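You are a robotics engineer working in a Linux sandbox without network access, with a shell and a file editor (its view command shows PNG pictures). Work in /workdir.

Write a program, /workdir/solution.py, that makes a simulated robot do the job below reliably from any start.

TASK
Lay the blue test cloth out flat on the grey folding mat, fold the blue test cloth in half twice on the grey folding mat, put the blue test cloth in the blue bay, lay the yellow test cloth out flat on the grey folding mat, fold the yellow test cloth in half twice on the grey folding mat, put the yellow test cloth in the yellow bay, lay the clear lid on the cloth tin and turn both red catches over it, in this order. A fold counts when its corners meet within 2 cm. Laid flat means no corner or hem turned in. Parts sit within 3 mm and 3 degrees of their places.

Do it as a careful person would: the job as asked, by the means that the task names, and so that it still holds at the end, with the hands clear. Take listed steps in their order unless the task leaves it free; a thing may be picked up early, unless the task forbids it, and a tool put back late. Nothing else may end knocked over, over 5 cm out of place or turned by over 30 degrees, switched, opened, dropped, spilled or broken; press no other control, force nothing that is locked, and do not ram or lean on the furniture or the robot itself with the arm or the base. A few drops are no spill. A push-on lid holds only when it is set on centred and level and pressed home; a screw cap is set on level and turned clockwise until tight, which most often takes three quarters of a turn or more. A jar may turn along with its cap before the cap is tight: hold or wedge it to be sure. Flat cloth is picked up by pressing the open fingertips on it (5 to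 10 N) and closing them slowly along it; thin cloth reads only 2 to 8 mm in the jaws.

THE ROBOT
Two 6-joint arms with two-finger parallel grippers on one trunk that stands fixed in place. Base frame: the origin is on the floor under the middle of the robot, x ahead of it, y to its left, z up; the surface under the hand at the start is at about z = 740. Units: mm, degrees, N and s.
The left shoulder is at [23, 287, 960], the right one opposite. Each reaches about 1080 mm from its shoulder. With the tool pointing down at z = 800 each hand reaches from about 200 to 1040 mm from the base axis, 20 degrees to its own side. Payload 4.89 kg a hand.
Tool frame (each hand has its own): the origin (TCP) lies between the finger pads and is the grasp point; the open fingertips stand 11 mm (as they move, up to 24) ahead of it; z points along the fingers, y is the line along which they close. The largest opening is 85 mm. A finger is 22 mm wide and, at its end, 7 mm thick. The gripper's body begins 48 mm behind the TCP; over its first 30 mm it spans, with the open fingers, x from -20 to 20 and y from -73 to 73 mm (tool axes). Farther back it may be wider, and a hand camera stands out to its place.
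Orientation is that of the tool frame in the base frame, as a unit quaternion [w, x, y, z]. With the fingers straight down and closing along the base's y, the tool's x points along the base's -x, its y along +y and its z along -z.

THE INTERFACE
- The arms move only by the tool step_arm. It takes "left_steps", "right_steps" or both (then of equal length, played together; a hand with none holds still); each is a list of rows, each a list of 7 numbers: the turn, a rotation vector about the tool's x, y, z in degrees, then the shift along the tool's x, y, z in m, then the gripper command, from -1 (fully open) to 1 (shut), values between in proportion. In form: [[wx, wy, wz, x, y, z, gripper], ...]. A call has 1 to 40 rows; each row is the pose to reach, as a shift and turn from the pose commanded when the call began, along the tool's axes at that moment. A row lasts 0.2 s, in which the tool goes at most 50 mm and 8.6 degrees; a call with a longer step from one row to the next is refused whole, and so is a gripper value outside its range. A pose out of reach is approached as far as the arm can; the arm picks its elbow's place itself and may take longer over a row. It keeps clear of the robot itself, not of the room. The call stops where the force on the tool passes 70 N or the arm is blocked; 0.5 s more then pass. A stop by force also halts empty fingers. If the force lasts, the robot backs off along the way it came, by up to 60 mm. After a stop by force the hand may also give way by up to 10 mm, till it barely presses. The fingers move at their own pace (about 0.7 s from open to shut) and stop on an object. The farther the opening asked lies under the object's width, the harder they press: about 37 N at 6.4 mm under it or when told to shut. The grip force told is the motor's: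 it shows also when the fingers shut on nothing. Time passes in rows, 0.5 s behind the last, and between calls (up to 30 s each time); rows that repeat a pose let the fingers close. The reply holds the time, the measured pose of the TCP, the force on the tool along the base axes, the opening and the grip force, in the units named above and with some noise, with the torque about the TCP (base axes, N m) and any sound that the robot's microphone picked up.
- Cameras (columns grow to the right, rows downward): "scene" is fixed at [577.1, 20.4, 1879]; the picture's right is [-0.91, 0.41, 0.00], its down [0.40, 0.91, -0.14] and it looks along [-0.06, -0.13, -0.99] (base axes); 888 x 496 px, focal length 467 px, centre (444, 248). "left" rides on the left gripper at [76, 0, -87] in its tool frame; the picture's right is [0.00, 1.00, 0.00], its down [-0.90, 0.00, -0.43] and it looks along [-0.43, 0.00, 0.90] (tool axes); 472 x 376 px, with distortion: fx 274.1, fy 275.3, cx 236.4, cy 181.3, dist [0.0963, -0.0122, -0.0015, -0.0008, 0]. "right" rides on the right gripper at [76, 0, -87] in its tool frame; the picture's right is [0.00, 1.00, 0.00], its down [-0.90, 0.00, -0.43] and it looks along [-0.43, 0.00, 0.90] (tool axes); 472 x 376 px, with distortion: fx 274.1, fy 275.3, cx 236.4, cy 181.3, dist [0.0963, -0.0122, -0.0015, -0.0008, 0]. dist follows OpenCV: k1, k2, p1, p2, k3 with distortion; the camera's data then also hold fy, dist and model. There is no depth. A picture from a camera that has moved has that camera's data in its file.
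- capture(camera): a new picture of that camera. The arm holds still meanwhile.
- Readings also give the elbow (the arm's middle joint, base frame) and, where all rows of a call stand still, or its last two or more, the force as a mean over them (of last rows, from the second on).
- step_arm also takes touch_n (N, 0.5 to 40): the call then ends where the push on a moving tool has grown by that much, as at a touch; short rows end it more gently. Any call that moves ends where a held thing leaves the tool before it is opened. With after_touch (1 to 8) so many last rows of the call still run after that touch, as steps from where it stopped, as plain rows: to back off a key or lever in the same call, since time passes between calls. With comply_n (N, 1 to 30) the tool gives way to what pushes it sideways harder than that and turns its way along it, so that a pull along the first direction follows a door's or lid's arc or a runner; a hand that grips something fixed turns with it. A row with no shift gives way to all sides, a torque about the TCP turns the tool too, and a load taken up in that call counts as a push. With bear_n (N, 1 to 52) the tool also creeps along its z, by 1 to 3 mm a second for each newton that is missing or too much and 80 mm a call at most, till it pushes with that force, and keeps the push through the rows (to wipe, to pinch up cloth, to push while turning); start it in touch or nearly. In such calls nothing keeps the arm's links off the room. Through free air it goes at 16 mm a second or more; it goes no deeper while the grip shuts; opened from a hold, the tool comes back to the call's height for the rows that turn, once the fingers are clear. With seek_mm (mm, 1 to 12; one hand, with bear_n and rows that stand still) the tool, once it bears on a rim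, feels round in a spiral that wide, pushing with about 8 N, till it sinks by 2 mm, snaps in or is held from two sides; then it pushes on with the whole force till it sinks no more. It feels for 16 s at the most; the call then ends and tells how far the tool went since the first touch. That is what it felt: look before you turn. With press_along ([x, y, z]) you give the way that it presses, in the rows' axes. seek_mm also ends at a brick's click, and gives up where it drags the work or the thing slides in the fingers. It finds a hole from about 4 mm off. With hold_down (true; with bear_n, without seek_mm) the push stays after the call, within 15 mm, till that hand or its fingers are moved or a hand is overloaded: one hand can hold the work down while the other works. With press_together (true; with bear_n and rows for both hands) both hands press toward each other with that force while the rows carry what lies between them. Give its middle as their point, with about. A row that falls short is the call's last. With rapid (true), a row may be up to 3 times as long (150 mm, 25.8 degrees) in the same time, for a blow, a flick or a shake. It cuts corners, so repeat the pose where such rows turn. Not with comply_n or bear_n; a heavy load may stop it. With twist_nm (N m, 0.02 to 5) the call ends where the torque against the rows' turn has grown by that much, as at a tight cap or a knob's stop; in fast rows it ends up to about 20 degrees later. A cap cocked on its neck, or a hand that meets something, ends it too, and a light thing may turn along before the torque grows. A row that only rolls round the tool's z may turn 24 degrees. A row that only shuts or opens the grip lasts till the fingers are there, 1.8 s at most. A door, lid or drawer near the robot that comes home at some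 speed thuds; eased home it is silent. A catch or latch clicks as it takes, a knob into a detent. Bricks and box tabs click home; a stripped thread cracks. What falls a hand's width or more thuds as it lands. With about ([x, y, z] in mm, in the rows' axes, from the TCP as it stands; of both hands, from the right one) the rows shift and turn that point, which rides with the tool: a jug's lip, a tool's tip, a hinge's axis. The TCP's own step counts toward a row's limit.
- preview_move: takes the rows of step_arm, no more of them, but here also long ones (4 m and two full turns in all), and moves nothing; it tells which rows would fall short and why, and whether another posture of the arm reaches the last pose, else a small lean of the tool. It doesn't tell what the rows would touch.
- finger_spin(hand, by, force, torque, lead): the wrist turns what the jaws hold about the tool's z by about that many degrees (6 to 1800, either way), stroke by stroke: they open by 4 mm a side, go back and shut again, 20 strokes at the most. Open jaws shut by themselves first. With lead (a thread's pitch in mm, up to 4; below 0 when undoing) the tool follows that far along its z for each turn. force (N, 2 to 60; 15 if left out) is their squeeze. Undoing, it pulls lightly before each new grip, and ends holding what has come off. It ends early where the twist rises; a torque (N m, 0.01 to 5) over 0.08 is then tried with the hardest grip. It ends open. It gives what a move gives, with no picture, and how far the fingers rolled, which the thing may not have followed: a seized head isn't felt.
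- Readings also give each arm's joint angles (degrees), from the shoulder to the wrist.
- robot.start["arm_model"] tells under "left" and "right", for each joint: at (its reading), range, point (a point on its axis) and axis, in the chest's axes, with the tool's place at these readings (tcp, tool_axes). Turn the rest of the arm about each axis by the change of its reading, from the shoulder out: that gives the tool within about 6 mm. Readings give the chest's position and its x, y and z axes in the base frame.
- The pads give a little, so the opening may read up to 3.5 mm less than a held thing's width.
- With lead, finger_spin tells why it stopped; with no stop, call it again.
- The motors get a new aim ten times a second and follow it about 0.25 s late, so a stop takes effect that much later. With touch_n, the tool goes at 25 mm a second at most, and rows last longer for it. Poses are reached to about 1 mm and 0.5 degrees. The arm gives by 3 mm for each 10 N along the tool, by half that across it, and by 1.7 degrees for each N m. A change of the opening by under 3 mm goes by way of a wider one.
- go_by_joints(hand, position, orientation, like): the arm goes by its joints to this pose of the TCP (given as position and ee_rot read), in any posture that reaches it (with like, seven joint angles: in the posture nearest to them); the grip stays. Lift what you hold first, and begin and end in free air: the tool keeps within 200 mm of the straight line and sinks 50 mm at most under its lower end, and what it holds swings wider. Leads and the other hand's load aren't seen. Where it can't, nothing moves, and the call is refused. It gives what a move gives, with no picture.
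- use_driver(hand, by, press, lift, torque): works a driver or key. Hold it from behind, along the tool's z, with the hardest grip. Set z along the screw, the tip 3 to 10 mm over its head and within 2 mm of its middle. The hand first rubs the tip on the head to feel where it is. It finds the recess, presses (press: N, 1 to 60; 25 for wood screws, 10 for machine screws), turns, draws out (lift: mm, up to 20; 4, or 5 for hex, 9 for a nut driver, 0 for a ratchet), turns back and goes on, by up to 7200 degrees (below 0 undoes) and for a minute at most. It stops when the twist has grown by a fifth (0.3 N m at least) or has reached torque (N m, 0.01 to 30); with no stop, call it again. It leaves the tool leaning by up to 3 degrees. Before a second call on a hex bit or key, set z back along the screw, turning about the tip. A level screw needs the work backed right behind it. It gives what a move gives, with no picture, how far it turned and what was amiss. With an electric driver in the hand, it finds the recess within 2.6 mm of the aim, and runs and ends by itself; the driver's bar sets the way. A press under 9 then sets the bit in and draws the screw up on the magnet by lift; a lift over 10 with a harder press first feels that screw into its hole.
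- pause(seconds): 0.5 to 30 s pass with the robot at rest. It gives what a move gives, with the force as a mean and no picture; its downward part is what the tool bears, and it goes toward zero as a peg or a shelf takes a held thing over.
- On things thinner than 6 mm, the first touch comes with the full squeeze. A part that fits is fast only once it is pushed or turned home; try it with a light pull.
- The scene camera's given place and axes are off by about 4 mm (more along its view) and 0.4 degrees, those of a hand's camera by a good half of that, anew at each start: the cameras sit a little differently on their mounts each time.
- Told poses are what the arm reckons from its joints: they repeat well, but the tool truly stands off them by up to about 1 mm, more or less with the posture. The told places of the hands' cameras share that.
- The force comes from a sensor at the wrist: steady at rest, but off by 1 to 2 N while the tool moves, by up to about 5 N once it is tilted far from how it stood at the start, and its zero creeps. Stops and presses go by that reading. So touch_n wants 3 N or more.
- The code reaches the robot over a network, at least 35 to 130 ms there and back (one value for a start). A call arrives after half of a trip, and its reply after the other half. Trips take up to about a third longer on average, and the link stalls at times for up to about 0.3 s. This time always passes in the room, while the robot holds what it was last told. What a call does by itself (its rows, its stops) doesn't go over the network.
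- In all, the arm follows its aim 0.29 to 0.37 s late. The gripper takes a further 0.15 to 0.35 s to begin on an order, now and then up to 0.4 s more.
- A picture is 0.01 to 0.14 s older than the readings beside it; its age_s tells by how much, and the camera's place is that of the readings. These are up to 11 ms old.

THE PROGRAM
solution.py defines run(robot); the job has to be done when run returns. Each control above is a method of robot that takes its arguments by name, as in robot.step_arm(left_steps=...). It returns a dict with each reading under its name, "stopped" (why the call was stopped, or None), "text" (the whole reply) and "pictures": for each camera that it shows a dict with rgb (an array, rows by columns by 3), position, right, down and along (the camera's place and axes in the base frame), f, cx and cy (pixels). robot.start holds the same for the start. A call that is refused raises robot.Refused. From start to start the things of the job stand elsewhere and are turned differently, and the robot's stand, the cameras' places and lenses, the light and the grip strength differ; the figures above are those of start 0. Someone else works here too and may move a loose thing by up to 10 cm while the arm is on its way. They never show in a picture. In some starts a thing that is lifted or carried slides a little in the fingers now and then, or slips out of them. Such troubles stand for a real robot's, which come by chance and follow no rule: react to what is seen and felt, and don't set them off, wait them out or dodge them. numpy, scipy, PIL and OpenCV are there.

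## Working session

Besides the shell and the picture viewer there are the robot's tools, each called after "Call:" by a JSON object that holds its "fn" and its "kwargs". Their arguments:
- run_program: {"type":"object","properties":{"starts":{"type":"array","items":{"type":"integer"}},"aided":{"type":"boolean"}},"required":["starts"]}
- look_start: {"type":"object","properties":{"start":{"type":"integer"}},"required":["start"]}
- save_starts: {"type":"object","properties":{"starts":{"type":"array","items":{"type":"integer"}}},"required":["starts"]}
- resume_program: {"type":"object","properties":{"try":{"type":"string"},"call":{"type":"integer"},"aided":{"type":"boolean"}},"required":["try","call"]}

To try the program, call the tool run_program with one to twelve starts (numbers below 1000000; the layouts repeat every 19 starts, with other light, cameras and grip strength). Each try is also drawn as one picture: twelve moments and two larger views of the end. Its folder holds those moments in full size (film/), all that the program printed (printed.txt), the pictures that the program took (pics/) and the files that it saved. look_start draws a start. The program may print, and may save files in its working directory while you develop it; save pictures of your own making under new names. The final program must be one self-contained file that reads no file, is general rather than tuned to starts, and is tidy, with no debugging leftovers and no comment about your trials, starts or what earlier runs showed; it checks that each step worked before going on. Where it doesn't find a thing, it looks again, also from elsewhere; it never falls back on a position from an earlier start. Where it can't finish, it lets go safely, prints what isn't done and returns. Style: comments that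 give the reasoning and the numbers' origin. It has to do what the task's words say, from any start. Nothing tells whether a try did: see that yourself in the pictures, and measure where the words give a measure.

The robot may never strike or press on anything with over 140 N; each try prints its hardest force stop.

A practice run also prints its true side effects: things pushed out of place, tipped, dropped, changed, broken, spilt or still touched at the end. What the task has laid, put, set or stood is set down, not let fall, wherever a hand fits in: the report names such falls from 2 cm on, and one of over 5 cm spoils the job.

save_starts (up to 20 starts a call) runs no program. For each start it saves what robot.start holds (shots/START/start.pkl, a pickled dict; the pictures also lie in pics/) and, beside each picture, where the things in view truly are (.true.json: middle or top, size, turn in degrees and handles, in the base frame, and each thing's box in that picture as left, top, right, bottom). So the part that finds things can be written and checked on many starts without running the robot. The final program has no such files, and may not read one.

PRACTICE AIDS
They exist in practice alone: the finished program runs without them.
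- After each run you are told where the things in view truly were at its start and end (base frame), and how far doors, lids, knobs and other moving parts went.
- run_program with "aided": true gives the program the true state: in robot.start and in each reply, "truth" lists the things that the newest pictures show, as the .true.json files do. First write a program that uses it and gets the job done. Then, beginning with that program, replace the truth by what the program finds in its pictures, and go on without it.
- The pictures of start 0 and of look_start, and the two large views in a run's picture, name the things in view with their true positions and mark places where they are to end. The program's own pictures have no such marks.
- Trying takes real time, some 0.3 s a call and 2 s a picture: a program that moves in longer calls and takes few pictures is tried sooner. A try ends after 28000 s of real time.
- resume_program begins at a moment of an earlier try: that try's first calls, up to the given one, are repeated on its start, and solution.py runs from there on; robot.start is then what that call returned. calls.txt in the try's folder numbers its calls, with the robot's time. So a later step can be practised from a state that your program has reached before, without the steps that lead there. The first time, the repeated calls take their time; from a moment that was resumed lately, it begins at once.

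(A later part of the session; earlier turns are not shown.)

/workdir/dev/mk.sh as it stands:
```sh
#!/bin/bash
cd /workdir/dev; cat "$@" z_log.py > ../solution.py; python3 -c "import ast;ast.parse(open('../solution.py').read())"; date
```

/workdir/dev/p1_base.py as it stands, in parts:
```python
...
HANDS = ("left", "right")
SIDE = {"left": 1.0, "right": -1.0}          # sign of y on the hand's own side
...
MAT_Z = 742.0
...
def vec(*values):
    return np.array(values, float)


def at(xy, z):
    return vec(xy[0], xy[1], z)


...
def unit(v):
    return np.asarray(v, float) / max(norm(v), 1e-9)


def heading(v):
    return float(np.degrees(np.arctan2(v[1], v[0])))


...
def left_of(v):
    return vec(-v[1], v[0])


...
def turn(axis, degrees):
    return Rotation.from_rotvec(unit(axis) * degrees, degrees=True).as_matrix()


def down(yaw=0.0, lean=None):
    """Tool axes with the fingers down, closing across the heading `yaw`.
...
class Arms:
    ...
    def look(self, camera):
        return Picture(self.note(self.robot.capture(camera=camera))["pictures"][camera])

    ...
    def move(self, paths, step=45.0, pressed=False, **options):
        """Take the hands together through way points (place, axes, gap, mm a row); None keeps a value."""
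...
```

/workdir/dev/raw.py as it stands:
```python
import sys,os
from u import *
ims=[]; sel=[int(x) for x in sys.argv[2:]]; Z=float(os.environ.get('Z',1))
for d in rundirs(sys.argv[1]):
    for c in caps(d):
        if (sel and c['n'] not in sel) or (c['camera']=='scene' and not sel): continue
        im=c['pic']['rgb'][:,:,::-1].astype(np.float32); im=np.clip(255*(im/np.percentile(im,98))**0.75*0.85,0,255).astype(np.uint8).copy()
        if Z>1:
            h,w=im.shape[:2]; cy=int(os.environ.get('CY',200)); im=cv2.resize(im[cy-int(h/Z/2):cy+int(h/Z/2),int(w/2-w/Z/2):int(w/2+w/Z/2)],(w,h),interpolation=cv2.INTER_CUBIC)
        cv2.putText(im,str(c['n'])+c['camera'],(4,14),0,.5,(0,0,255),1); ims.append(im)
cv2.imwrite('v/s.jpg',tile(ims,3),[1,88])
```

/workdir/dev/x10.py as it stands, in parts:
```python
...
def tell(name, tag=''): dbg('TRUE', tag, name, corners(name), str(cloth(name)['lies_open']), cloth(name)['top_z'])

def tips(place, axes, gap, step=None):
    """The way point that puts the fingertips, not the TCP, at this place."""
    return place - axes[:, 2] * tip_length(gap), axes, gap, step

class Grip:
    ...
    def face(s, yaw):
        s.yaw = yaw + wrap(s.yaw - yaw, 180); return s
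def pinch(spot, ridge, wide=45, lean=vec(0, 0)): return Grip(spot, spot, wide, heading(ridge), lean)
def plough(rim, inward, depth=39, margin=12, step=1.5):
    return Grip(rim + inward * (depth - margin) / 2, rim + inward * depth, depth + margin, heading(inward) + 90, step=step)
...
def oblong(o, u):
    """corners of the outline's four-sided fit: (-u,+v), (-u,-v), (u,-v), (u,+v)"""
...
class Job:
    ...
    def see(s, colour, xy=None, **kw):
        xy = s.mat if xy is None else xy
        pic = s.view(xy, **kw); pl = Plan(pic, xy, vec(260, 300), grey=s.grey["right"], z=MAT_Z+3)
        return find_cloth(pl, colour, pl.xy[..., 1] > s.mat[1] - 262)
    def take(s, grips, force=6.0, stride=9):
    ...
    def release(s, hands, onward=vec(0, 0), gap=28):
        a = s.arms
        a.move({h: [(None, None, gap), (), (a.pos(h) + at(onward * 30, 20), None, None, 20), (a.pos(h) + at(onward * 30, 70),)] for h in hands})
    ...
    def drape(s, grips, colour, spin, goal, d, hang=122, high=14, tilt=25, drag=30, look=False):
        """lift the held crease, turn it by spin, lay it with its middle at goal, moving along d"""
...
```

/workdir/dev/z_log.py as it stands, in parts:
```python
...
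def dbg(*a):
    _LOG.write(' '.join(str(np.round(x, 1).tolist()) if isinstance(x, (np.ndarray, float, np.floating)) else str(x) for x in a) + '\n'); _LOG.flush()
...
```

```bash
cd /workdir/dev; grep -n -A32 "def fold" x9.py | cut -c1-230 | head -90; cat e9.py | cut -c1-200
```

```text
72:    def fold1(s, o, colour, spin=45, depth=28, stride=12, **kw):
73-        q = quad(o); L, R = (q[0] + q[3]) / 2, (q[1] + q[2]) / 2; e = unit(L - R); yaw = heading(e)
74-        grips = {'left': plough(L, -e, 0, depth), 'right': plough(R, e, 0, depth)}
75-        dbg('FOLD1', q)
76-        if not s.grip(grips, stride):
77-            s.release(HANDS); return False
78-        d = -way(spin)
79-        s.drape(grips, colour, spin - (yaw - 90), s.mat + d * 55, d, **kw)
80-        return True
81-def oblong(o, u):
82-    """corners of the outline's four-sided fit: (-u,+v), (-u,-v), (u,-v), (u,+v)"""
83-    (cx, cy), (w, h), ang = cv2.minAreaRect(o.points.astype(np.float32))
84-    u = way(heading(u) + wrap(ang - heading(u), 90)); c = vec(cx, cy)
85-    v = left_of(u); lines = []
86-    for n, t in ((-u, v), (-v, u), (u, v), (v, u)):
87-        d = (o.points - c) @ n; s_ = (o.points - c) @ t
88-        sel = (d > 0.7 * d.max()) & (np.abs(s_) < 0.8 * np.abs(s_).max())
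89-        k = np.polyfit(s_[sel], d[sel], 1); lines.append((n - k[0] * t, k[1]))
90-    return np.array([c + np.linalg.solve([lines[i - 1][0], lines[i][0]], [lines[i - 1][1], lines[i][1]]) for i in range(4)])
def run(robot):
    j = Job9(robot); a = j.arms
    a.look('right'); colour = 'blue'
    for W, F, stride, mode in [(60, 6, 6, 'lag'), (85, 7, 5, 'bear'), (60, 7, 8, 'bear'), (60, 3, 6, 'lag'), (80, 6, 5, 'lag'), (60, 6, 8, 'flow'), (60, 6, 8, 'pin'), (44, 6, 8, 'lag')]:
        oc = corners(colour)[:, :2]; oc = oc[np.argsort(oc[:, 1])]
        R, L = oc[:2].mean(0), oc[2:].mean(0); e = unit(L - R); yaw = heading(e)
        before = corners(colour)
        grips = {'left': top_pinch(L - 18 * e, down(yaw - 180), W), 'right': top_pinch(R + 18 * e, down(yaw), W)}
        if mode == 'pin':
            for g in grips.values(): g.end = g.start + left_of(e) * W / 2
        j.touch(grips, F)
        gs = np.arange(W, 19, -stride); 
        def sweep(gs):
            if mode == 'bear':
                a.move({h: [g.pose(gs[0], -g.press)] for h, g in grips.items()}, pressed=True)
                a.play({h: [g.pose(gs[0], -g.press)[:2] + (x,) for x in gs[1:]] for h, g in grips.items()}, pressed=True, bear_n=F)
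            else:
                wob = lambda i: at(e * (1.5 * (i % 2)), 0) if mode == 'flow' else 0
                a.play({h: [(g.pose(l, -g.press)[0] + wob(i), g.axes, x) for i, (l, x) in enumerate(zip(gs, list(gs[1:]) + [gs[-1]]))] for h, g in grips.items()}, pressed=True)
        sweep(gs)
        a.look('scene'); d = corners(colour) - before; o = np.argsort(before[:, 1] + 0.3 * before[:, 0])
        dbg('RES', W, F, stride, mode, 'ideal', (W - gs[-1]) / 2, 'moved', d[o, 0], a.gap('left'), a.gap('right'))
        a.move({h: [g.pose(gs[-1], -g.press)] for h, g in grips.items()})
        back = list(np.arange(gs[-1], 64, 8))
        a.play({h: [(g.pose(l, -g.press + .5)[0] + at(e * 1.5 * (i % 2), 0), g.axes, x) for i, (l, x) in enumerate(zip([back[0]] + back, back + [back[-1]]))] for h, g in grips.items()}, pressed=True)
        a.move({h: [g.pose(back[-1], 40)] for h, g in grips.items()})
        a.look('scene'); dbg('BACK', (corners(colour) - before)[o, 0], cloth(colour)['top_z'])
```

View /workdir/dev/v/s.jpg

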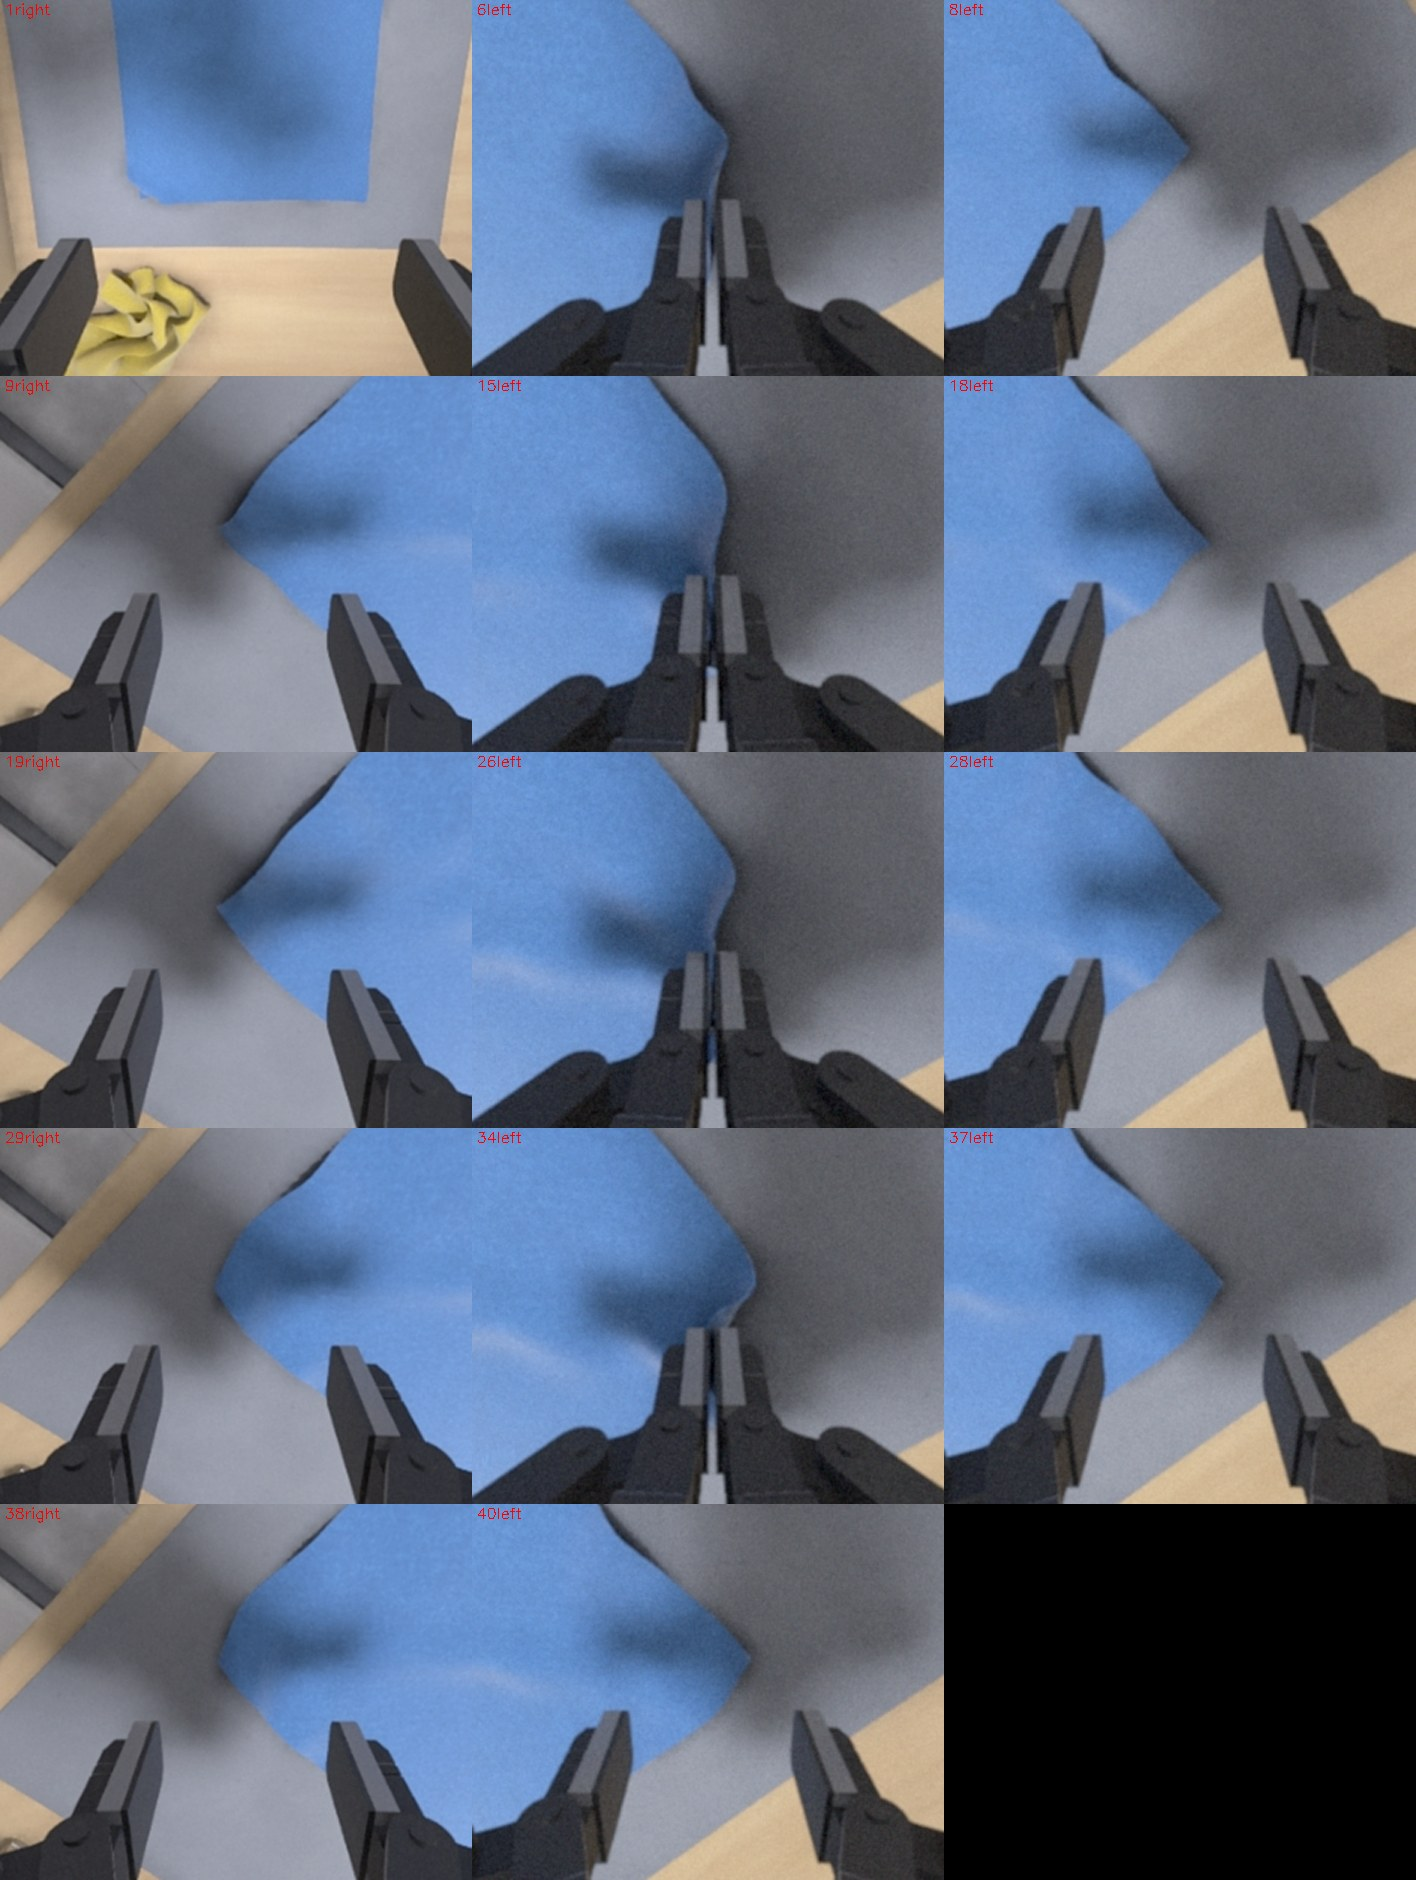

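```bash
cd /workdir/dev; grep -n -A24 "def fold" x8.py | cut -c1-240 | head -60; grep -h -E "TRUE (fold|f)" ../runs/00[5-9]*/log.txt ../runs/01[0-4]*/log.txt | cut -c1-200 | head -24
```

```text
119:    def fold(s, bites, goals, tilt=25, high=20, peak=75, lead=None, **kw):
120-        a = s.arms
121-        if not s.pinch(bites, **kw):
122-            a.move({h: [(a.pos(h) - UP * 10,)] for h in bites})
123-            s.release(list(bites), -next(iter(bites.values())).inward); return False
124-        path = {}
125-        for h, b in bites.items():
126-            d = unit(goals[h] - b.rim); end = goals[h] - d * (b.depth + 0.35 * high + 2)
127-            spin = wrap(heading(d) - heading(b.inward)) * 2
128-            path[h] = [tips(at(b.spot + t * (end - b.spot), MAT_Z + z), down(b.yaw + t * spin, -d * tilt * k), 0, 20) for t, z, k in ((.2, .7 * peak, 0), (.5, peak, .2), (.8, max(high + 15, .7 * peak), .8), (1, high, 1))]
129-            dbg('END', h, end, goals[h])
130-        if not a.move(path): dbg('short fold')
131-        s.release(list(bites), d)
132-        return True
133-    def choose(s, o, held):
134-        ks = o.corners
135-        def depth(p):
136-            return norm(p - held[0]) if len(held) == 1 else abs(cross(unit(held[1] - held[0]), p - held[0]))
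137-        deep = max(depth(k.tip) for k in ks)
138-        def true(k):
139-            p = np.exp(-((k.angle - 90) / 28) ** 2) * (0.5 + 0.5 * min(1, min(k.edges) / 70))
140-            return p * (1.0 if depth(k.tip) > deep - 15 else 0.7 if depth(k.tip) > 0.4 * deep else 0.35) + 0.03
141-        best = None
142-        for i, p in enumerate(ks):
143-            for q in ks[:i]:
TRUE flat blue [[668.0, 41.0, 741.0], [675.0, -29.0, 741.0], [799.0, -92.0, 741.0], [891.0, 77.0, 743.0]] 0.4 790.0
TRUE flat blue [[323.0, 24.0, 743.0], [334.0, -156.0, 743.0], [559.0, -215.0, 746.0], [553.0, 30.0, 766.0]] 0.6 776.0
TRUE flat blue [[315.0, 36.0, 743.0], [334.0, -195.0, 743.0], [582.0, -203.0, 761.0], [577.0, 44.0, 753.0]] 0.8 770.0
TRUE flat blue [[357.0, -26.0, 746.0], [331.0, -160.0, 760.0], [567.0, -196.0, 769.0], [585.0, 38.0, 758.0]] 0.6 784.0
TRUE flat blue [[357.0, -50.0, 743.0], [324.0, -181.0, 750.0], [569.0, -201.0, 766.0], [588.0, 10.0, 747.0]] 0.7 770.0
TRUE flat blue [[324.0, 52.0, 743.0], [352.0, -184.0, 743.0], [579.0, -150.0, 743.0], [494.0, 92.0, 770.0]] 0.7 792.0
TRUE flat blue [[321.0, 72.0, 743.0], [324.0, -202.0, 748.0], [578.0, -203.0, 758.0], [578.0, 48.0, 744.0]] 0.9 763.0
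TRUE fold1 yellow [[450.0, 80.0, 767.0], [431.0, 68.0, 766.0], [420.0, -185.0, 743.0], [485.0, -176.0, 745.0]] 0.5 767.0
TRUE fold2 yellow [[450.0, 80.0, 767.0], [431.0, 68.0, 766.0], [420.0, -185.0, 743.0], [485.0, -176.0, 745.0]] 0.5 767.0
TRUE fold2 yellow [[428.0, -189.0, 743.0], [425.0, -168.0, 744.0], [420.0, -186.0, 743.0], [490.0, -179.0, 745.0]] 0.25 779.0
TRUE fold1 blue [[461.0, -266.0, 746.0], [466.0, -249.0, 775.0], [429.0, 4.0, 748.0], [433.0, 4.0, 746.0]] 0.49 775.0
TRUE fold2 blue [[461.0, -266.0, 746.0], [449.0, -262.0, 762.0], [458.0, -263.0, 757.0], [459.0, -252.0, 756.0]] 0.26 772.0
TRUE fold1 yellow [[444.0, -198.0, 748.0], [422.0, 57.0, 743.0], [446.0, 77.0, 748.0], [465.0, -173.0, 754.0]] 0.53 759.0
TRUE fold2 yellow [[444.0, -198.0, 748.0], [422.0, 57.0, 743.0], [446.0, 77.0, 748.0], [465.0, -173.0, 754.0]] 0.53 759.0
TRUE fold2 yellow [[444.0, -198.0, 748.0], [422.0, 57.0, 743.0], [446.0, 77.0, 748.0], [465.0, -173.0, 754.0]] 0.53 759.0
TRUE fold2 yellow [[444.0, -198.0, 748.0], [413.0, -65.0, 745.0], [471.0, -127.0, 750.0], [462.0, -160.0, 755.0]] 0.32 777.0
TRUE fold1 blue [[402.0, -212.0, 743.0], [417.0, -187.0, 756.0], [420.0, 70.0, 747.0], [405.0, 53.0, 759.0]] 0.54 760.0
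TRUE fold2 blue [[402.0, -212.0, 743.0], [417.0, -187.0, 756.0], [420.0, 70.0, 747.0], [405.0, 53.0, 759.0]] 0.54 760.0
TRUE fold2 blue [[402.0, -212.0, 743.0], [417.0, -187.0, 756.0], [420.0, 70.0, 747.0], [405.0, 53.0, 759.0]] 0.54 760.0
TRUE fold2 blue [[405.0, -210.0, 743.0], [416.0, -169.0, 754.0], [433.0, -159.0, 774.0], [391.0, -51.0, 743.0]] 0.33 774.0
TRUE fold1 blue [[355.0, 24.0, 748.0], [356.0, -230.0, 743.0], [428.0, -248.0, 746.0], [432.0, 13.0, 754.0]] 0.47 760.0
TRUE fold2 blue [[355.0, 24.0, 748.0], [356.0, -230.0, 743.0], [428.0, -248.0, 746.0], [432.0, 13.0, 754.0]] 0.47 760.0
TRUE fold2 blue [[329.0, -82.0, 744.0], [356.0, -230.0, 743.0], [417.0, -242.0, 746.0], [412.0, -222.0, 773.0]] 0.32 792.0
TRUE fold1 blue [[456.0, 93.0, 743.0], [440.0, -178.0, 750.0], [466.0, -177.0, 744.0], [480.0, 82.0, 755.0]] 0.53 760.0
```

```bash
cd /workdir/dev; cat > e13.py <<'EOF'
def fold1X(s, o, colour, wide=45, inset=12, force=6):
    q = oblong(o, vec(1, 0)); N, F = (q[0] + q[1]) / 2, (q[2] + q[3]) / 2; e = unit(F - N)
    grips = {'left': pinch(N + inset * e, e, wide).face(0), 'right': pinch(F - inset * e, e, wide).face(0)}
    dbg('FOLD1', q)
    if not s.take(grips, force, 7):
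        s.release(HANDS); return False
    goal = vec(min(s.mat[0], 557), min(s.mat[1] + 190, 50))
    s.drape(grips, colour, -heading(e), goal, vec(0, 1), look=['left'])
def fold2H(s, o, colour, depth=38, tilt=52, high=15, peak=70, inset=11, roll=7, extra=0):
    a = s.arms
    q = oblong(o, vec(1, 0)); dbg('FOLD2', q)
    v = unit(q[0] - q[1] + q[3] - q[2]); u = -left_of(v)
    grips, ends = {}, {}
    for h, near, far in (('left', q[0], q[3]), ('right', q[1], q[2])):
        g = plough(near - SIDE[h] * inset * v, u, depth, step=4.5).face(-90 * SIDE[h]); g.lean = -SIDE[h] * v * roll
        grips[h] = g; ends[h] = far - SIDE[h] * inset * v - u * (depth - extra)
    s.take(grips, 7, 7); a.look('right'); tell(colour, 'held')
    def P(h, t, z, k, gap=0, step=22, off=0):
        g = grips[h]; ax = turn(at(v, 0), tilt * k) @ down(g.yaw, g.lean)
        return tips(at(g.end + t * (ends[h] - g.end) + off * u, MAT_Z + z), ax, gap, step)
    if not a.move({h: [P(h, .2, .7 * peak, .2), P(h, .5, peak, .6), P(h, .8, .65 * peak, .95), P(h, 1, high, 1, step=12), ()] for h in HANDS}): dbg('short fold')
    a.look('right'); a.look('left'); tell(colour, 'over')
    a.move({h: [P(h, 1, high + 9, 1, 20, off=-5), (), (), P(h, 1, high + 14, 1, 20, 12, 45), P(h, 1, 90, 0.3, 20, 40, 60)] for h in HANDS})
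def run(robot):
    j = Job(robot); a = j.arms
    colour = 'blue'
    o = j.see(colour); tell(colour, 'it')
    fold1X(j, o, colour)
    o = j.see(colour); tell(colour, 'fold1')
    fold2H(j, o, colour)
    o = j.see(colour); tell(colour, 'fold2')
EOF
./mk.sh p1_base.py p2_see.py x10.py e13.py
```

```text
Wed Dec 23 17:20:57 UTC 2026
```

Call:
{"fn": "resume_program", "kwargs": {"try": "009_start24", "call": 47, "aided": true}}

```text
start 24: the program ran to its end; ended at 158 s after 23 calls; force stops 0; side effects: none; picture: runs/026_start24/film.png
truly, at the start (base frame, mm): blue test cloth middle [875.0, 34.0, 754.0], its own corners [[784.0, 32.0, 741.0], [775.0, -30.0, 741.0], [936.0, -93.0, 746.0], [994.0, 109.0, 748.0]], 40% lying open; grey folding mat top [545.0, -82.0, 742.0], turned -90.0 degrees; blue bay top [500.0, -442.0, 744.0], turned -90.0 degrees; yellow test cloth middle [836.0, -211.0, 755.0], its own corners [[810.0, -181.0, 741.0], [755.0, -236.0, 756.0], [874.0, -329.0, 741.0], [922.0, -182.0, 741.0]], 32% lying open; yellow bay top [680.0, -442.0, 744.0], turned -90.0 degrees; clear tin lid middle [616.0, 320.0, 757.0], turned -86.0 degrees; cloth tin middle [590.0, -442.0, 765.0], turned -90.0 degrees; front turn catch middle [398.0, -438.0, 800.0], turned to -0.0 degrees (shut 0.0, open 90.0); back turn catch middle [782.0, -438.0, 800.0], turned to 0.0 degrees (shut 0.0, open 90.0)
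truly, at the end (base frame, mm): blue test cloth middle [596.0, -13.0, 749.0], its own corners [[667.0, -82.0, 759.0], [674.0, -62.0, 758.0], [680.0, -64.0, 743.0], [550.0, -68.0, 759.0]], 31% lying open; grey folding mat top [545.0, -82.0, 742.0], turned -90.0 degrees; blue bay top [500.0, -442.0, 744.0], turned -90.0 degrees; yellow test cloth middle [836.0, -211.0, 755.0], its own corners [[811.0, -181.0, 741.0], [755.0, -235.0, 755.0], [874.0, -329.0, 741.0], [922.0, -182.0, 741.0]], 32% lying open; yellow bay top [680.0, -442.0, 744.0], turned -90.0 degrees; clear tin lid middle [616.0, 320.0, 757.0], turned -86.0 degrees
truly, parts that move: front turn catch turns from 0 (shut) to 90 (open) degrees: -0 at the start, -0 to -0 on the way, -0 at the end; back turn catch turns from 0 (shut) to 90 (open) degrees: 0 at the start, 0 to 0 on the way, 0 at the end
```

```bash
cd /workdir/dev; cat > rep.sh <<'EOF'
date; R=$(ls ../runs | tail -1 | cut -c1-3); echo $R; grep -h -E "TRUE|GRIP|FOLD|STOP|Error|short|HEM|reach|CARRY" ../runs/$R*/log.txt | sed 's/\.0\b//g' | cut -c1-260; rm -f v/s.jpg; python3 raw.py $R "$@"
EOF
bash rep.sh
```

```text
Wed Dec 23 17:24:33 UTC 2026
026
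TRUE it blue [[401, -211, 743], [666, -196, 749], [671, 66, 744], [405, 52, 760]] 1 760
FOLD1 [[396.2, 66.1], [399.9, -210.9], [676.5, -207.5], [669.7, 71.1]]
GRIP 2 2 press 1.7 1.5
TRUE hang blue [[396, -74, 777], [661, -72, 782], [664, -48, 776], [405, -61, 778]] 0.09 911
TRUE fold1 blue [[411, -63, 759], [669, -64, 758], [679, -63, 743], [419, -64, 745]] 0.52 760
FOLD2 [[405.5, 71.9], [407.6, -66.4], [684.8, -70.7], [682.6, 67.8]]
GRIP 0 1.6 press 3.2 3
TRUE held blue [[444, -60, 769], [667, -65, 758], [679, -63, 743], [427, -60, 756]] 0.48 782
TRUE over blue [[651, -65, 760], [671, -65, 758], [679, -63, 743], [556, -65, 765]] 0.3 796
[21 174s t=154.1] step_arm 13  l:[698.3, 59.5, 785.3] F[2.4, 0.8, 1] T[-0.08, 0.08] g20/0.1 r:[696.5, -62.8, 784] F[0.4, 1.5, -3] T[-0.06, 0.32] g19.6/0.1 | right hand out of reach, approached as far as the arm can: row 7 (row 7: joint 3 at its end (1 is at th
TRUE fold2 blue [[667, -82, 759], [674, -62, 758], [680, -64, 743], [550, -68, 759]] 0.31 790
```

View /workdir/dev/v/s.jpg

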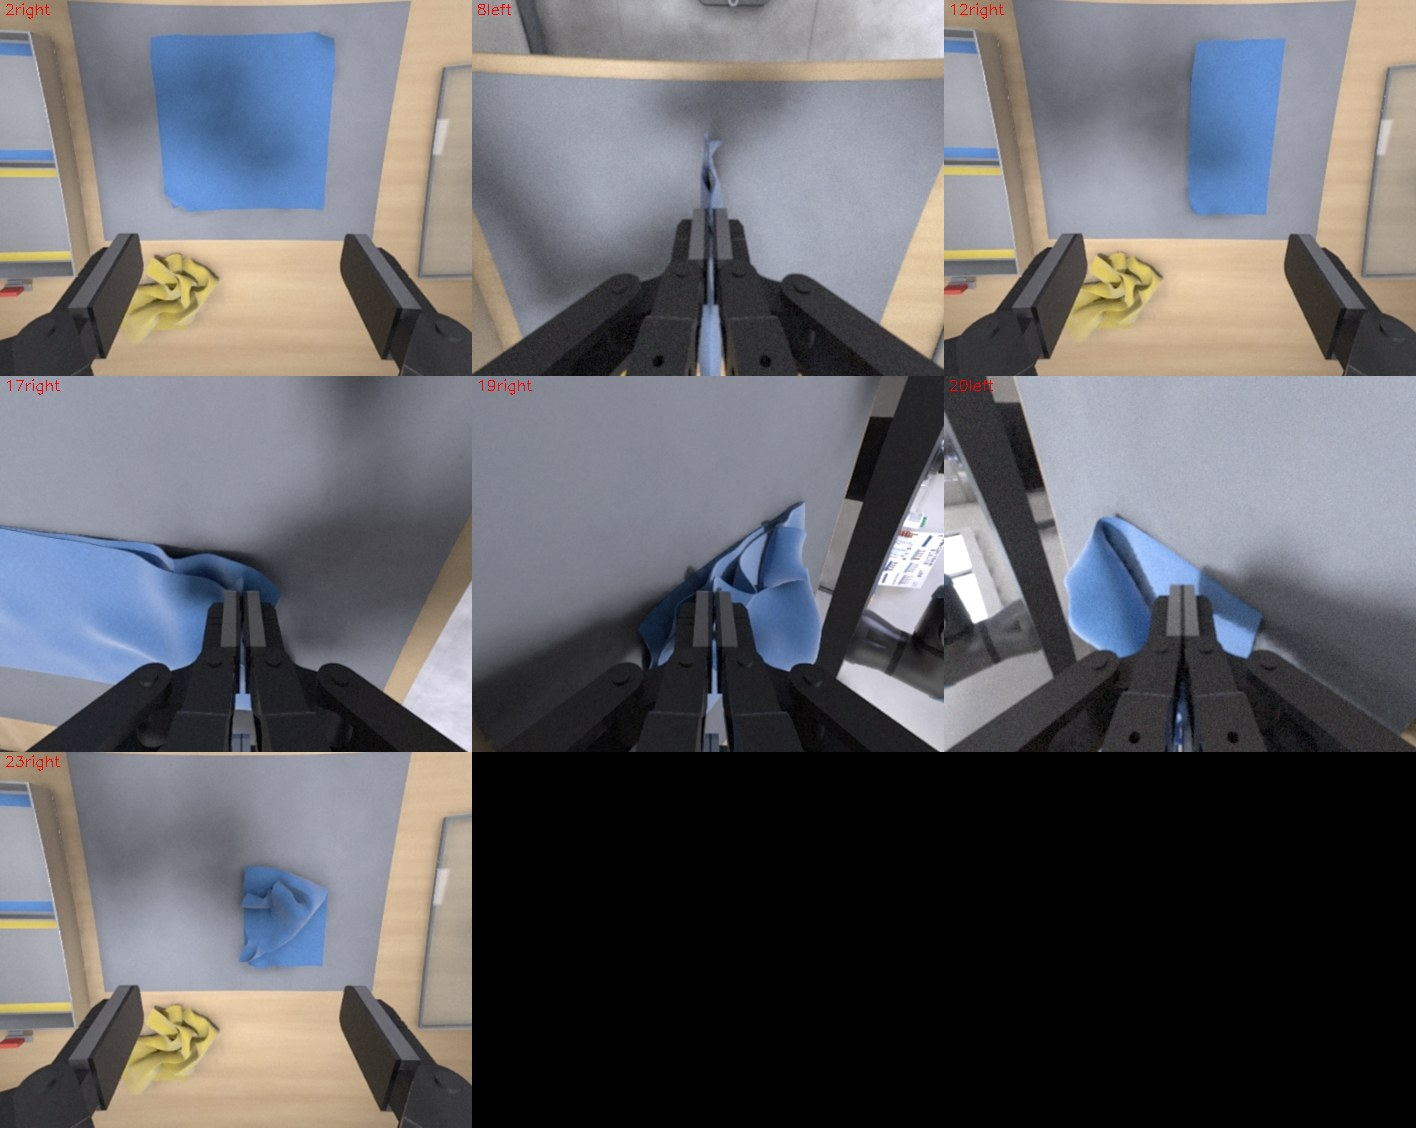

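```bash
cd /workdir/dev; for r in 019 022 026 025; do echo == $r; awk '/FOLD2/{f=1} f' ../runs/$r*/log.txt | grep step_arm | head -4 | cut -c1-230; done; grep step_arm ../runs/025*/log.txt | head -12 | cut -c1-200; grep -o "right hand out of reach.*" ../runs/026*/log.txt | cut -c1-400
```

```text
== 019
[14 86s t=147.5] step_arm 12  l:[581.7, -45.5, 789.7] F[-0.1, 0.8, 1.1] T[-0.12, -0.03] g54.5/0.0 r:[506.0, -124.1, 790.5] F[0.6, 0.2, 0.1] T[-0.02, 0.11] g45.3/0.1
[15 93s t=149.3] step_arm 5  l:[583.4, -43.9, 764.9] F[-1.1, 0.4, 3.6] T[0.03, -0.06] g54.5/0.5 r:[505.2, -124.2, 765.7] F[0.0, -0.2, 1.7] T[0.0, 0.06] g45.5/0.0
[16 110s t=151.8] step_arm 9  l:[569.2, -59.2, 768.3] F[2.5, 4.9, 7.6] T[-0.08, -0.12] g5.5/14.8 r:[505.0, -123.8, 768.4] F[0.3, 0.8, 4.3] T[0.04, 0.07] g6.9/1.8
[18 119s t=153.0] step_arm 2  l:[567.0, -61.1, 787.2] F[0.0, 0.7, 0.3] T[-0.11, -0.02] g5.5/14.6 r:[504.7, -123.8, 788.3] F[0.8, -0.1, -0.2] T[0.03, 0.11] g2.3/18.1
== 022
[13 84s t=149.6] step_arm 12  l:[587.2, -40.8, 789.1] F[0.1, -0.1, 0.1] T[0.03, 0.04] g52.0/0.1 r:[504.2, -126.6, 791.0] F[-0.2, 0.0, 1.0] T[-0.01, 0.03] g45.2/0.0
[14 87s t=151.3] step_arm 5  l:[587.8, -42.6, 764.9] F[-1.6, 0.3, 3.2] T[0.09, -0.03] g52.0/0.0 r:[503.1, -127.9, 766.8] F[-0.5, -1.2, 6.5] T[0.11, 0.11] g45.6/0.2
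[15 100s t=154.2] step_arm 8  l:[574.3, -58.4, 771.0] F[3.3, 4.1, 12.7] T[-0.03, 0.07] g4.0/36.0 r:[502.4, -128.2, 768.8] F[-11.6, -6.9, 30.1] T[-0.16, 0.47] g2.0/42.5
[16 106s t=155.3] step_arm 2  l:[571.6, -59.0, 786.8] F[1.1, -0.4, -0.2] T[0.05, 0.14] g2.0/43.2 r:[502.5, -128.0, 788.3] F[0.0, -0.3, 0.2] T[0.04, 0.01] g2.0/42.9
== 026
[13 86s t=141.8] step_arm 15  l:[417.0, 65.3, 790.8] F[-0.5, -0.7, 0.2] T[0.1, -0.06] g50.0/0.1 r:[418.9, -57.5, 792.4] F[-0.1, 0.1, 0.5] T[0.0, 0.01] g50.4/0.0
[14 93s t=143.6] step_arm 5  l:[417.3, 63.9, 766.2] F[0.3, 2.1, 2.0] T[0.08, 0.1] g50.0/0.3 r:[418.9, -57.9, 766.3] F[-0.2, -0.8, 2.9] T[-0.03, 0.03] g50.4/0.1
[15 116s t=146.5] step_arm 8  l:[438.5, 63.9, 767.4] F[-0.7, -0.4, 0.4] T[0.0, -0.07] g0.0/31.9 r:[440.0, -58.0, 769.2] F[-0.6, -0.5, 3.0] T[0.06, 0.0] g1.6/44.2
[16 124s t=147.6] step_arm 2  l:[438.4, 64.3, 787.6] F[-0.4, -0.3, -0.9] T[0.04, -0.05] g0.0/31.5 r:[440.3, -58.3, 788.0] F[-0.6, -0.4, 0.4] T[0.07, -0.06] g1.6/43.7
== 025
[2 4s t=119.4] step_arm 11  l:[662.1, 57.0, 789.3] F[0.3, -0.5, 0.5] T[0.05, 0.05] g50.8/0.0 r:[409.4, -202.1, 789.3] F[-0.3, 0.4, 0.0] T[-0.04, -0.02] g51.2/0.0
[3 8s t=121.1] step_arm 5  l:[662.3, 56.6, 763.6] F[-0.3, 0.3, 2.6] T[0.01, 0.04] g50.8/0.5 r:[409.5, -201.7, 763.3] F[-1.1, 0.2, 3.8] T[-0.03, 0.08] g51.6/0.9
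[4 18s t=123.2] step_arm 7  l:[645.2, 39.9, 766.8] F[-1.1, 5.6, 8.9] T[-0.16, 0.16] g3.2/0.3 r:[427.0, -183.7, 767.5] F[-1.0, -0.5, 13.0] T[-0.14, -0.06] g2.0/3.1
[5 23s t=124.2] step_arm 2  l:[644.8, 38.9, 786.6] F[-0.1, -0.3, -0.5] T[0.03, -0.01] g3.2/0.1 r:[426.7, -183.9, 786.4] F[-0.4, 0.3, -0.2] T[-0.02, -0.06] g2.0/3.1
[7 31s t=126.4] step_arm 7  l:[662.8, 57.2, 824.2] F[-0.3, 0.7, -0.8] T[-0.11, -0.05] g51.2/0.0 r:[410.2, -201.9, 824.6] F[0.1, 0.2, -0.4] T[-0.03, 0.02] g51.6/0.1
[10 35s t=128.1] step_arm 4  l:[650.7, 51.5, 788.6] F[-0.4, 0.0, -0.5] T[0.0, -0.05] g51.2/0.1 r:[410.7, -197.7, 789.4] F[0.0, 0.1, 0.0] T[0.0, 0.02] g51.6/0.1
[11 37s t=129.8] step_arm 5  l:[650.6, 51.2, 763.7] F[0.2, -0.4, -0.4] T[0.04, 0.06] g51.2/0.0 r:[411.8, -197.4, 763.4] F[-0.7, 0.7, 3.6] T[-0.11, 0.08] g51.6/0.8
[12 40s t=131.1] step_arm 3  l:[650.6, 51.1, 763.4] F[-0.3, -0.1, 3.0] T[0.04, 0.1] g51.2/0.5 r:[411.8, -197.3, 763.3] F[-1.0, 0.6, 5.8] T[-0.2, 0.1] g52.0/1.2
[13 53s t=134.2] step_arm 7  l:[635.1, 34.6, 767.1] F[2.1, 1.6, 4.1] T[0.02, 0.11] g2.4/0.0 r:[428.5, -179.5, 766.9] F[-1.9, 0.9, 6.9] T[0.08, -0.07] g5.6/0.0
[14 60s t=136.0] step_arm 2  l:[633.9, 33.5, 787.2] F[0.9, 0.1, -1.0] T[-0.02, 0.12] g2.4/0.0 r:[428.4, -179.7, 786.1] F[-0.2, 0.0, -0.1] T[0.01, -0.02] g4.0/0.1
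[17 96s t=146.8] step_arm 7  l:[651.3, 52.4, 824.2] F[0.5, -0.2, -0.9] T[0.02, 0.08] g50.8/0.1 r:[411.8, -197.9, 824.3] F[0.1, 0.2, -0.2] T[-0.02, 0.01] g51.2/0.1
[20 100s t=148.4] step_arm 4  l:[650.6, 48.5, 788.8] F[0.3, -1.0, 0.0] T[0.14, 0.04] g50.8/0.0 r:[412.4, -194.6, 788.8] F[0.0, 0.0, 0.2] T[0.02, 0.02] g51.2/0.0
right hand out of reach, approached as far as the arm can: row 7 (row 7: joint 3 at its end (1 is at the shoulder); short by 5.0 mm and 0.0 degrees)
```

```bash
cd /workdir/dev; sed -i 's/inset=11, roll=7, extra=0/inset=8, roll=0, extra=0/; s/depth, step=4.5/depth, step=3.6/; s/goal = vec(min(s.mat\[0\], 557)/goal = vec(s.mat[0] - 35/; s/P(h, 1, high + 14, 1, 20, 12, 45), P(h, 1, 90, 0.3, 20, 40, 60)/P(h, 1, high + 24, 0.85, 20, 12, 42), P(h, 1, 90, 0.3, 20, 40, 60)/' e13.py; ./mk.sh p1_base.py p2_see.py x10.py e13.py
```

```text
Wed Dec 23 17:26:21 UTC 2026
```

Call:
{"fn": "resume_program", "kwargs": {"try": "009_start24", "call": 47, "aided": true}}

```text
start 24: the program ran to its end; ended at 163 s after 28 calls; force stops 5, the hardest at 76 N; side effects: none; picture: runs/027_start24/film.png
truly, at the start (base frame, mm): blue test cloth middle [875.0, 34.0, 754.0], its own corners [[784.0, 32.0, 741.0], [775.0, -30.0, 741.0], [936.0, -93.0, 746.0], [994.0, 109.0, 748.0]], 40% lying open; grey folding mat top [545.0, -82.0, 742.0], turned -90.0 degrees; blue bay top [500.0, -442.0, 744.0], turned -90.0 degrees; yellow test cloth middle [836.0, -211.0, 755.0], its own corners [[810.0, -181.0, 741.0], [755.0, -236.0, 756.0], [874.0, -329.0, 741.0], [922.0, -182.0, 741.0]], 32% lying open; yellow bay top [680.0, -442.0, 744.0], turned -90.0 degrees; clear tin lid middle [616.0, 320.0, 757.0], turned -86.0 degrees; cloth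 tin middle [590.0, -442.0, 765.0], turned -90.0 degrees; front turn catch middle [398.0, -438.0, 800.0], turned to -0.0 degrees (shut 0.0, open 90.0); back turn catch middle [782.0, -438.0, 800.0], turned to 0.0 degrees (shut 0.0, open 90.0)
truly, at the end (base frame, mm): blue test cloth middle [562.0, 1.0, 748.0], its own corners [[633.0, -57.0, 763.0], [619.0, -65.0, 752.0], [637.0, -56.0, 743.0], [491.0, 19.0, 762.0]], 26% lying open; grey folding mat top [545.0, -82.0, 742.0], turned -90.0 degrees; blue bay top [500.0, -442.0, 744.0], turned -90.0 degrees; yellow test cloth middle [836.0, -211.0, 755.0], its own corners [[811.0, -181.0, 741.0], [755.0, -235.0, 755.0], [874.0, -329.0, 741.0], [922.0, -182.0, 741.0]], 32% lying open; yellow bay top [680.0, -442.0, 744.0], turned -90.0 degrees; clear tin lid middle [616.0, 320.0, 757.0], turned -86.0 degrees
truly, parts that move: front turn catch turns from 0 (shut) to 90 (open) degrees: -0 at the start, -0 to -0 on the way, -0 at the end; back turn catch turns from 0 (shut) to 90 (open) degrees: 0 at the start, 0 to 0 on the way, 0 at the end
```

```bash
cd /workdir/dev; bash rep.sh; awk '/FOLD2/{f=1} f' ../runs/027*/log.txt | grep step_arm | head -6 | cut -c1-200
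```

```text
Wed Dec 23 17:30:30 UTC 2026
027
TRUE it blue [[401, -211, 743], [666, -196, 749], [671, 66, 744], [405, 52, 760]] 1 760
FOLD1 [[396.2, 66.1], [399.9, -210.9], [676.5, -207.5], [669.7, 71.1]]
GRIP 2 2 press 1.6 1.5
TRUE hang blue [[396, -83, 777], [661, -75, 782], [665, -52, 776], [403, -63, 778]] 0.09 909
TRUE fold1 blue [[375, -63, 761], [630, -61, 763], [638, -54, 743], [381, -55, 743]] 0.5 763
FOLD2 [[369.2, 70.3], [369.4, -67.3], [645.1, -68.6], [647.6, 70.5]]
[16 120s t=146.7] step_arm 8  l:[372.1, 62.7, 765.4] F[-14.4, -0.7, 6.5] T[-0.04, -0.38] g28/29.3 r:[370.2, -58.8, 765.9] F[-16.1, -2, 9.9] T[0.13, -0.26] g24.4/18.3 STOP stopped in row 8 (right hand): the force on the tool passed its limit 
[17 129s t=147.8] step_arm 5  l:[370.9, 62.8, 766.5] F[-15.1, 0.4, 8.5] T[0.08, 0.34] g22/8.5 r:[374, -58.4, 767.3] F[-2.5, -0.1, 9.9] T[0.11, -0.15] g15.2/0 STOP stopped in row 3 (right hand): the force on the tool passed its limit 
[18 137s t=148.9] step_arm 4  l:[390.3, 62.1, 767.5] F[-1.8, -0.9, 4.5] T[0.03, -0.04] g1.6/29.5 r:[389.4, -58.3, 770.5] F[7.1, 0.1, 11.4] T[0.01, -0.33] g4.4/41.2 STOP stopped in row 3 (left hand): the force on the tool passed its limit a
[19 143s t=149.9] step_arm 2  l:[395.5, 61.9, 767.9] F[0.6, -0.6, 1.9] T[0.06, -0.09] g1.6/30 r:[389.5, -58.9, 767.9] F[-0.4, -0.2, 1.1] T[0.05, -0.05] g1.6/43.9 STOP stopped in row 2 (right hand): the force on the tool passed its limit 
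[20 151s t=151] step_arm 2  l:[400.7, 62.3, 767.9] F[-0.5, 0.3, 2.1] T[0.02, -0.05] g1.6/30.1 r:[400.9, -59, 768.2] F[-0.4, -0.4, 1] T[0.07, -0.03] g1.6/43.7 STOP stopped in row 2 (right hand): the force on the tool passed its limit 
GRIP 1.6 1.6 press 5.2 5
TRUE held blue [[407, -58, 764], [611, -65, 755], [637, -56, 743], [372, -52, 748]] 0.46 780
TRUE over blue [[609, -58, 760], [617, -62, 754], [637, -56, 743], [492, 18, 763]] 0.26 771
TRUE fold2 blue [[633, -57, 763], [619, -65, 752], [637, -56, 743], [491, 19, 762]] 0.26 771
[13 82s t=141.3] step_arm 15  l:[380.8, 63.2, 789.2] F[-0.1, 0.2, -0.7] T[-0.02, -0.01] g50.0/0.0 r:[380.8, -61.8, 790.8] F[0.0, 0.1, 0.4] T[-0.02, 0.0] g50.4/0.0
[14 90s t=143.2] step_arm 6  l:[380.6, 62.5, 764.5] F[-0.5, 0.4, 0.2] T[-0.05, -0.06] g50.0/0.0 r:[381.1, -59.2, 763.7] F[0.0, 0.0, 0.3] T[0.01, -0.01] g50.4/0.1
[15 99s t=144.5] step_arm 3  l:[380.6, 62.3, 762.7] F[0.2, -0.4, 1.2] T[0.03, 0.06] g50.0/0.2 r:[381.2, -59.1, 762.6] F[-0.3, -0.1, 3.0] T[0.0, -0.08] g50.4/0.2
[16 120s t=146.7] step_arm 8  l:[372.1, 62.7, 765.4] F[-14.4, -0.7, 6.5] T[-0.04, -0.38] g28.0/29.3 r:[370.2, -58.8, 765.9] F[-16.1, -2.0, 9.9] T[0.13, -0.26] g24.4/18.3 STOP stopped in row 8 (right h
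[17 129s t=147.8] step_arm 5  l:[370.9, 62.8, 766.5] F[-15.1, 0.4, 8.5] T[0.08, 0.34] g22.0/8.5 r:[374.0, -58.4, 767.3] F[-2.5, -0.1, 9.9] T[0.11, -0.15] g15.2/0.0 STOP stopped in row 3 (right hand): 
[18 137s t=148.9] step_arm 4  l:[390.3, 62.1, 767.5] F[-1.8, -0.9, 4.5] T[0.03, -0.04] g1.6/29.5 r:[389.4, -58.3, 770.5] F[7.1, 0.1, 11.4] T[0.01, -0.33] g4.4/41.2 STOP stopped in row 3 (left hand): t
```

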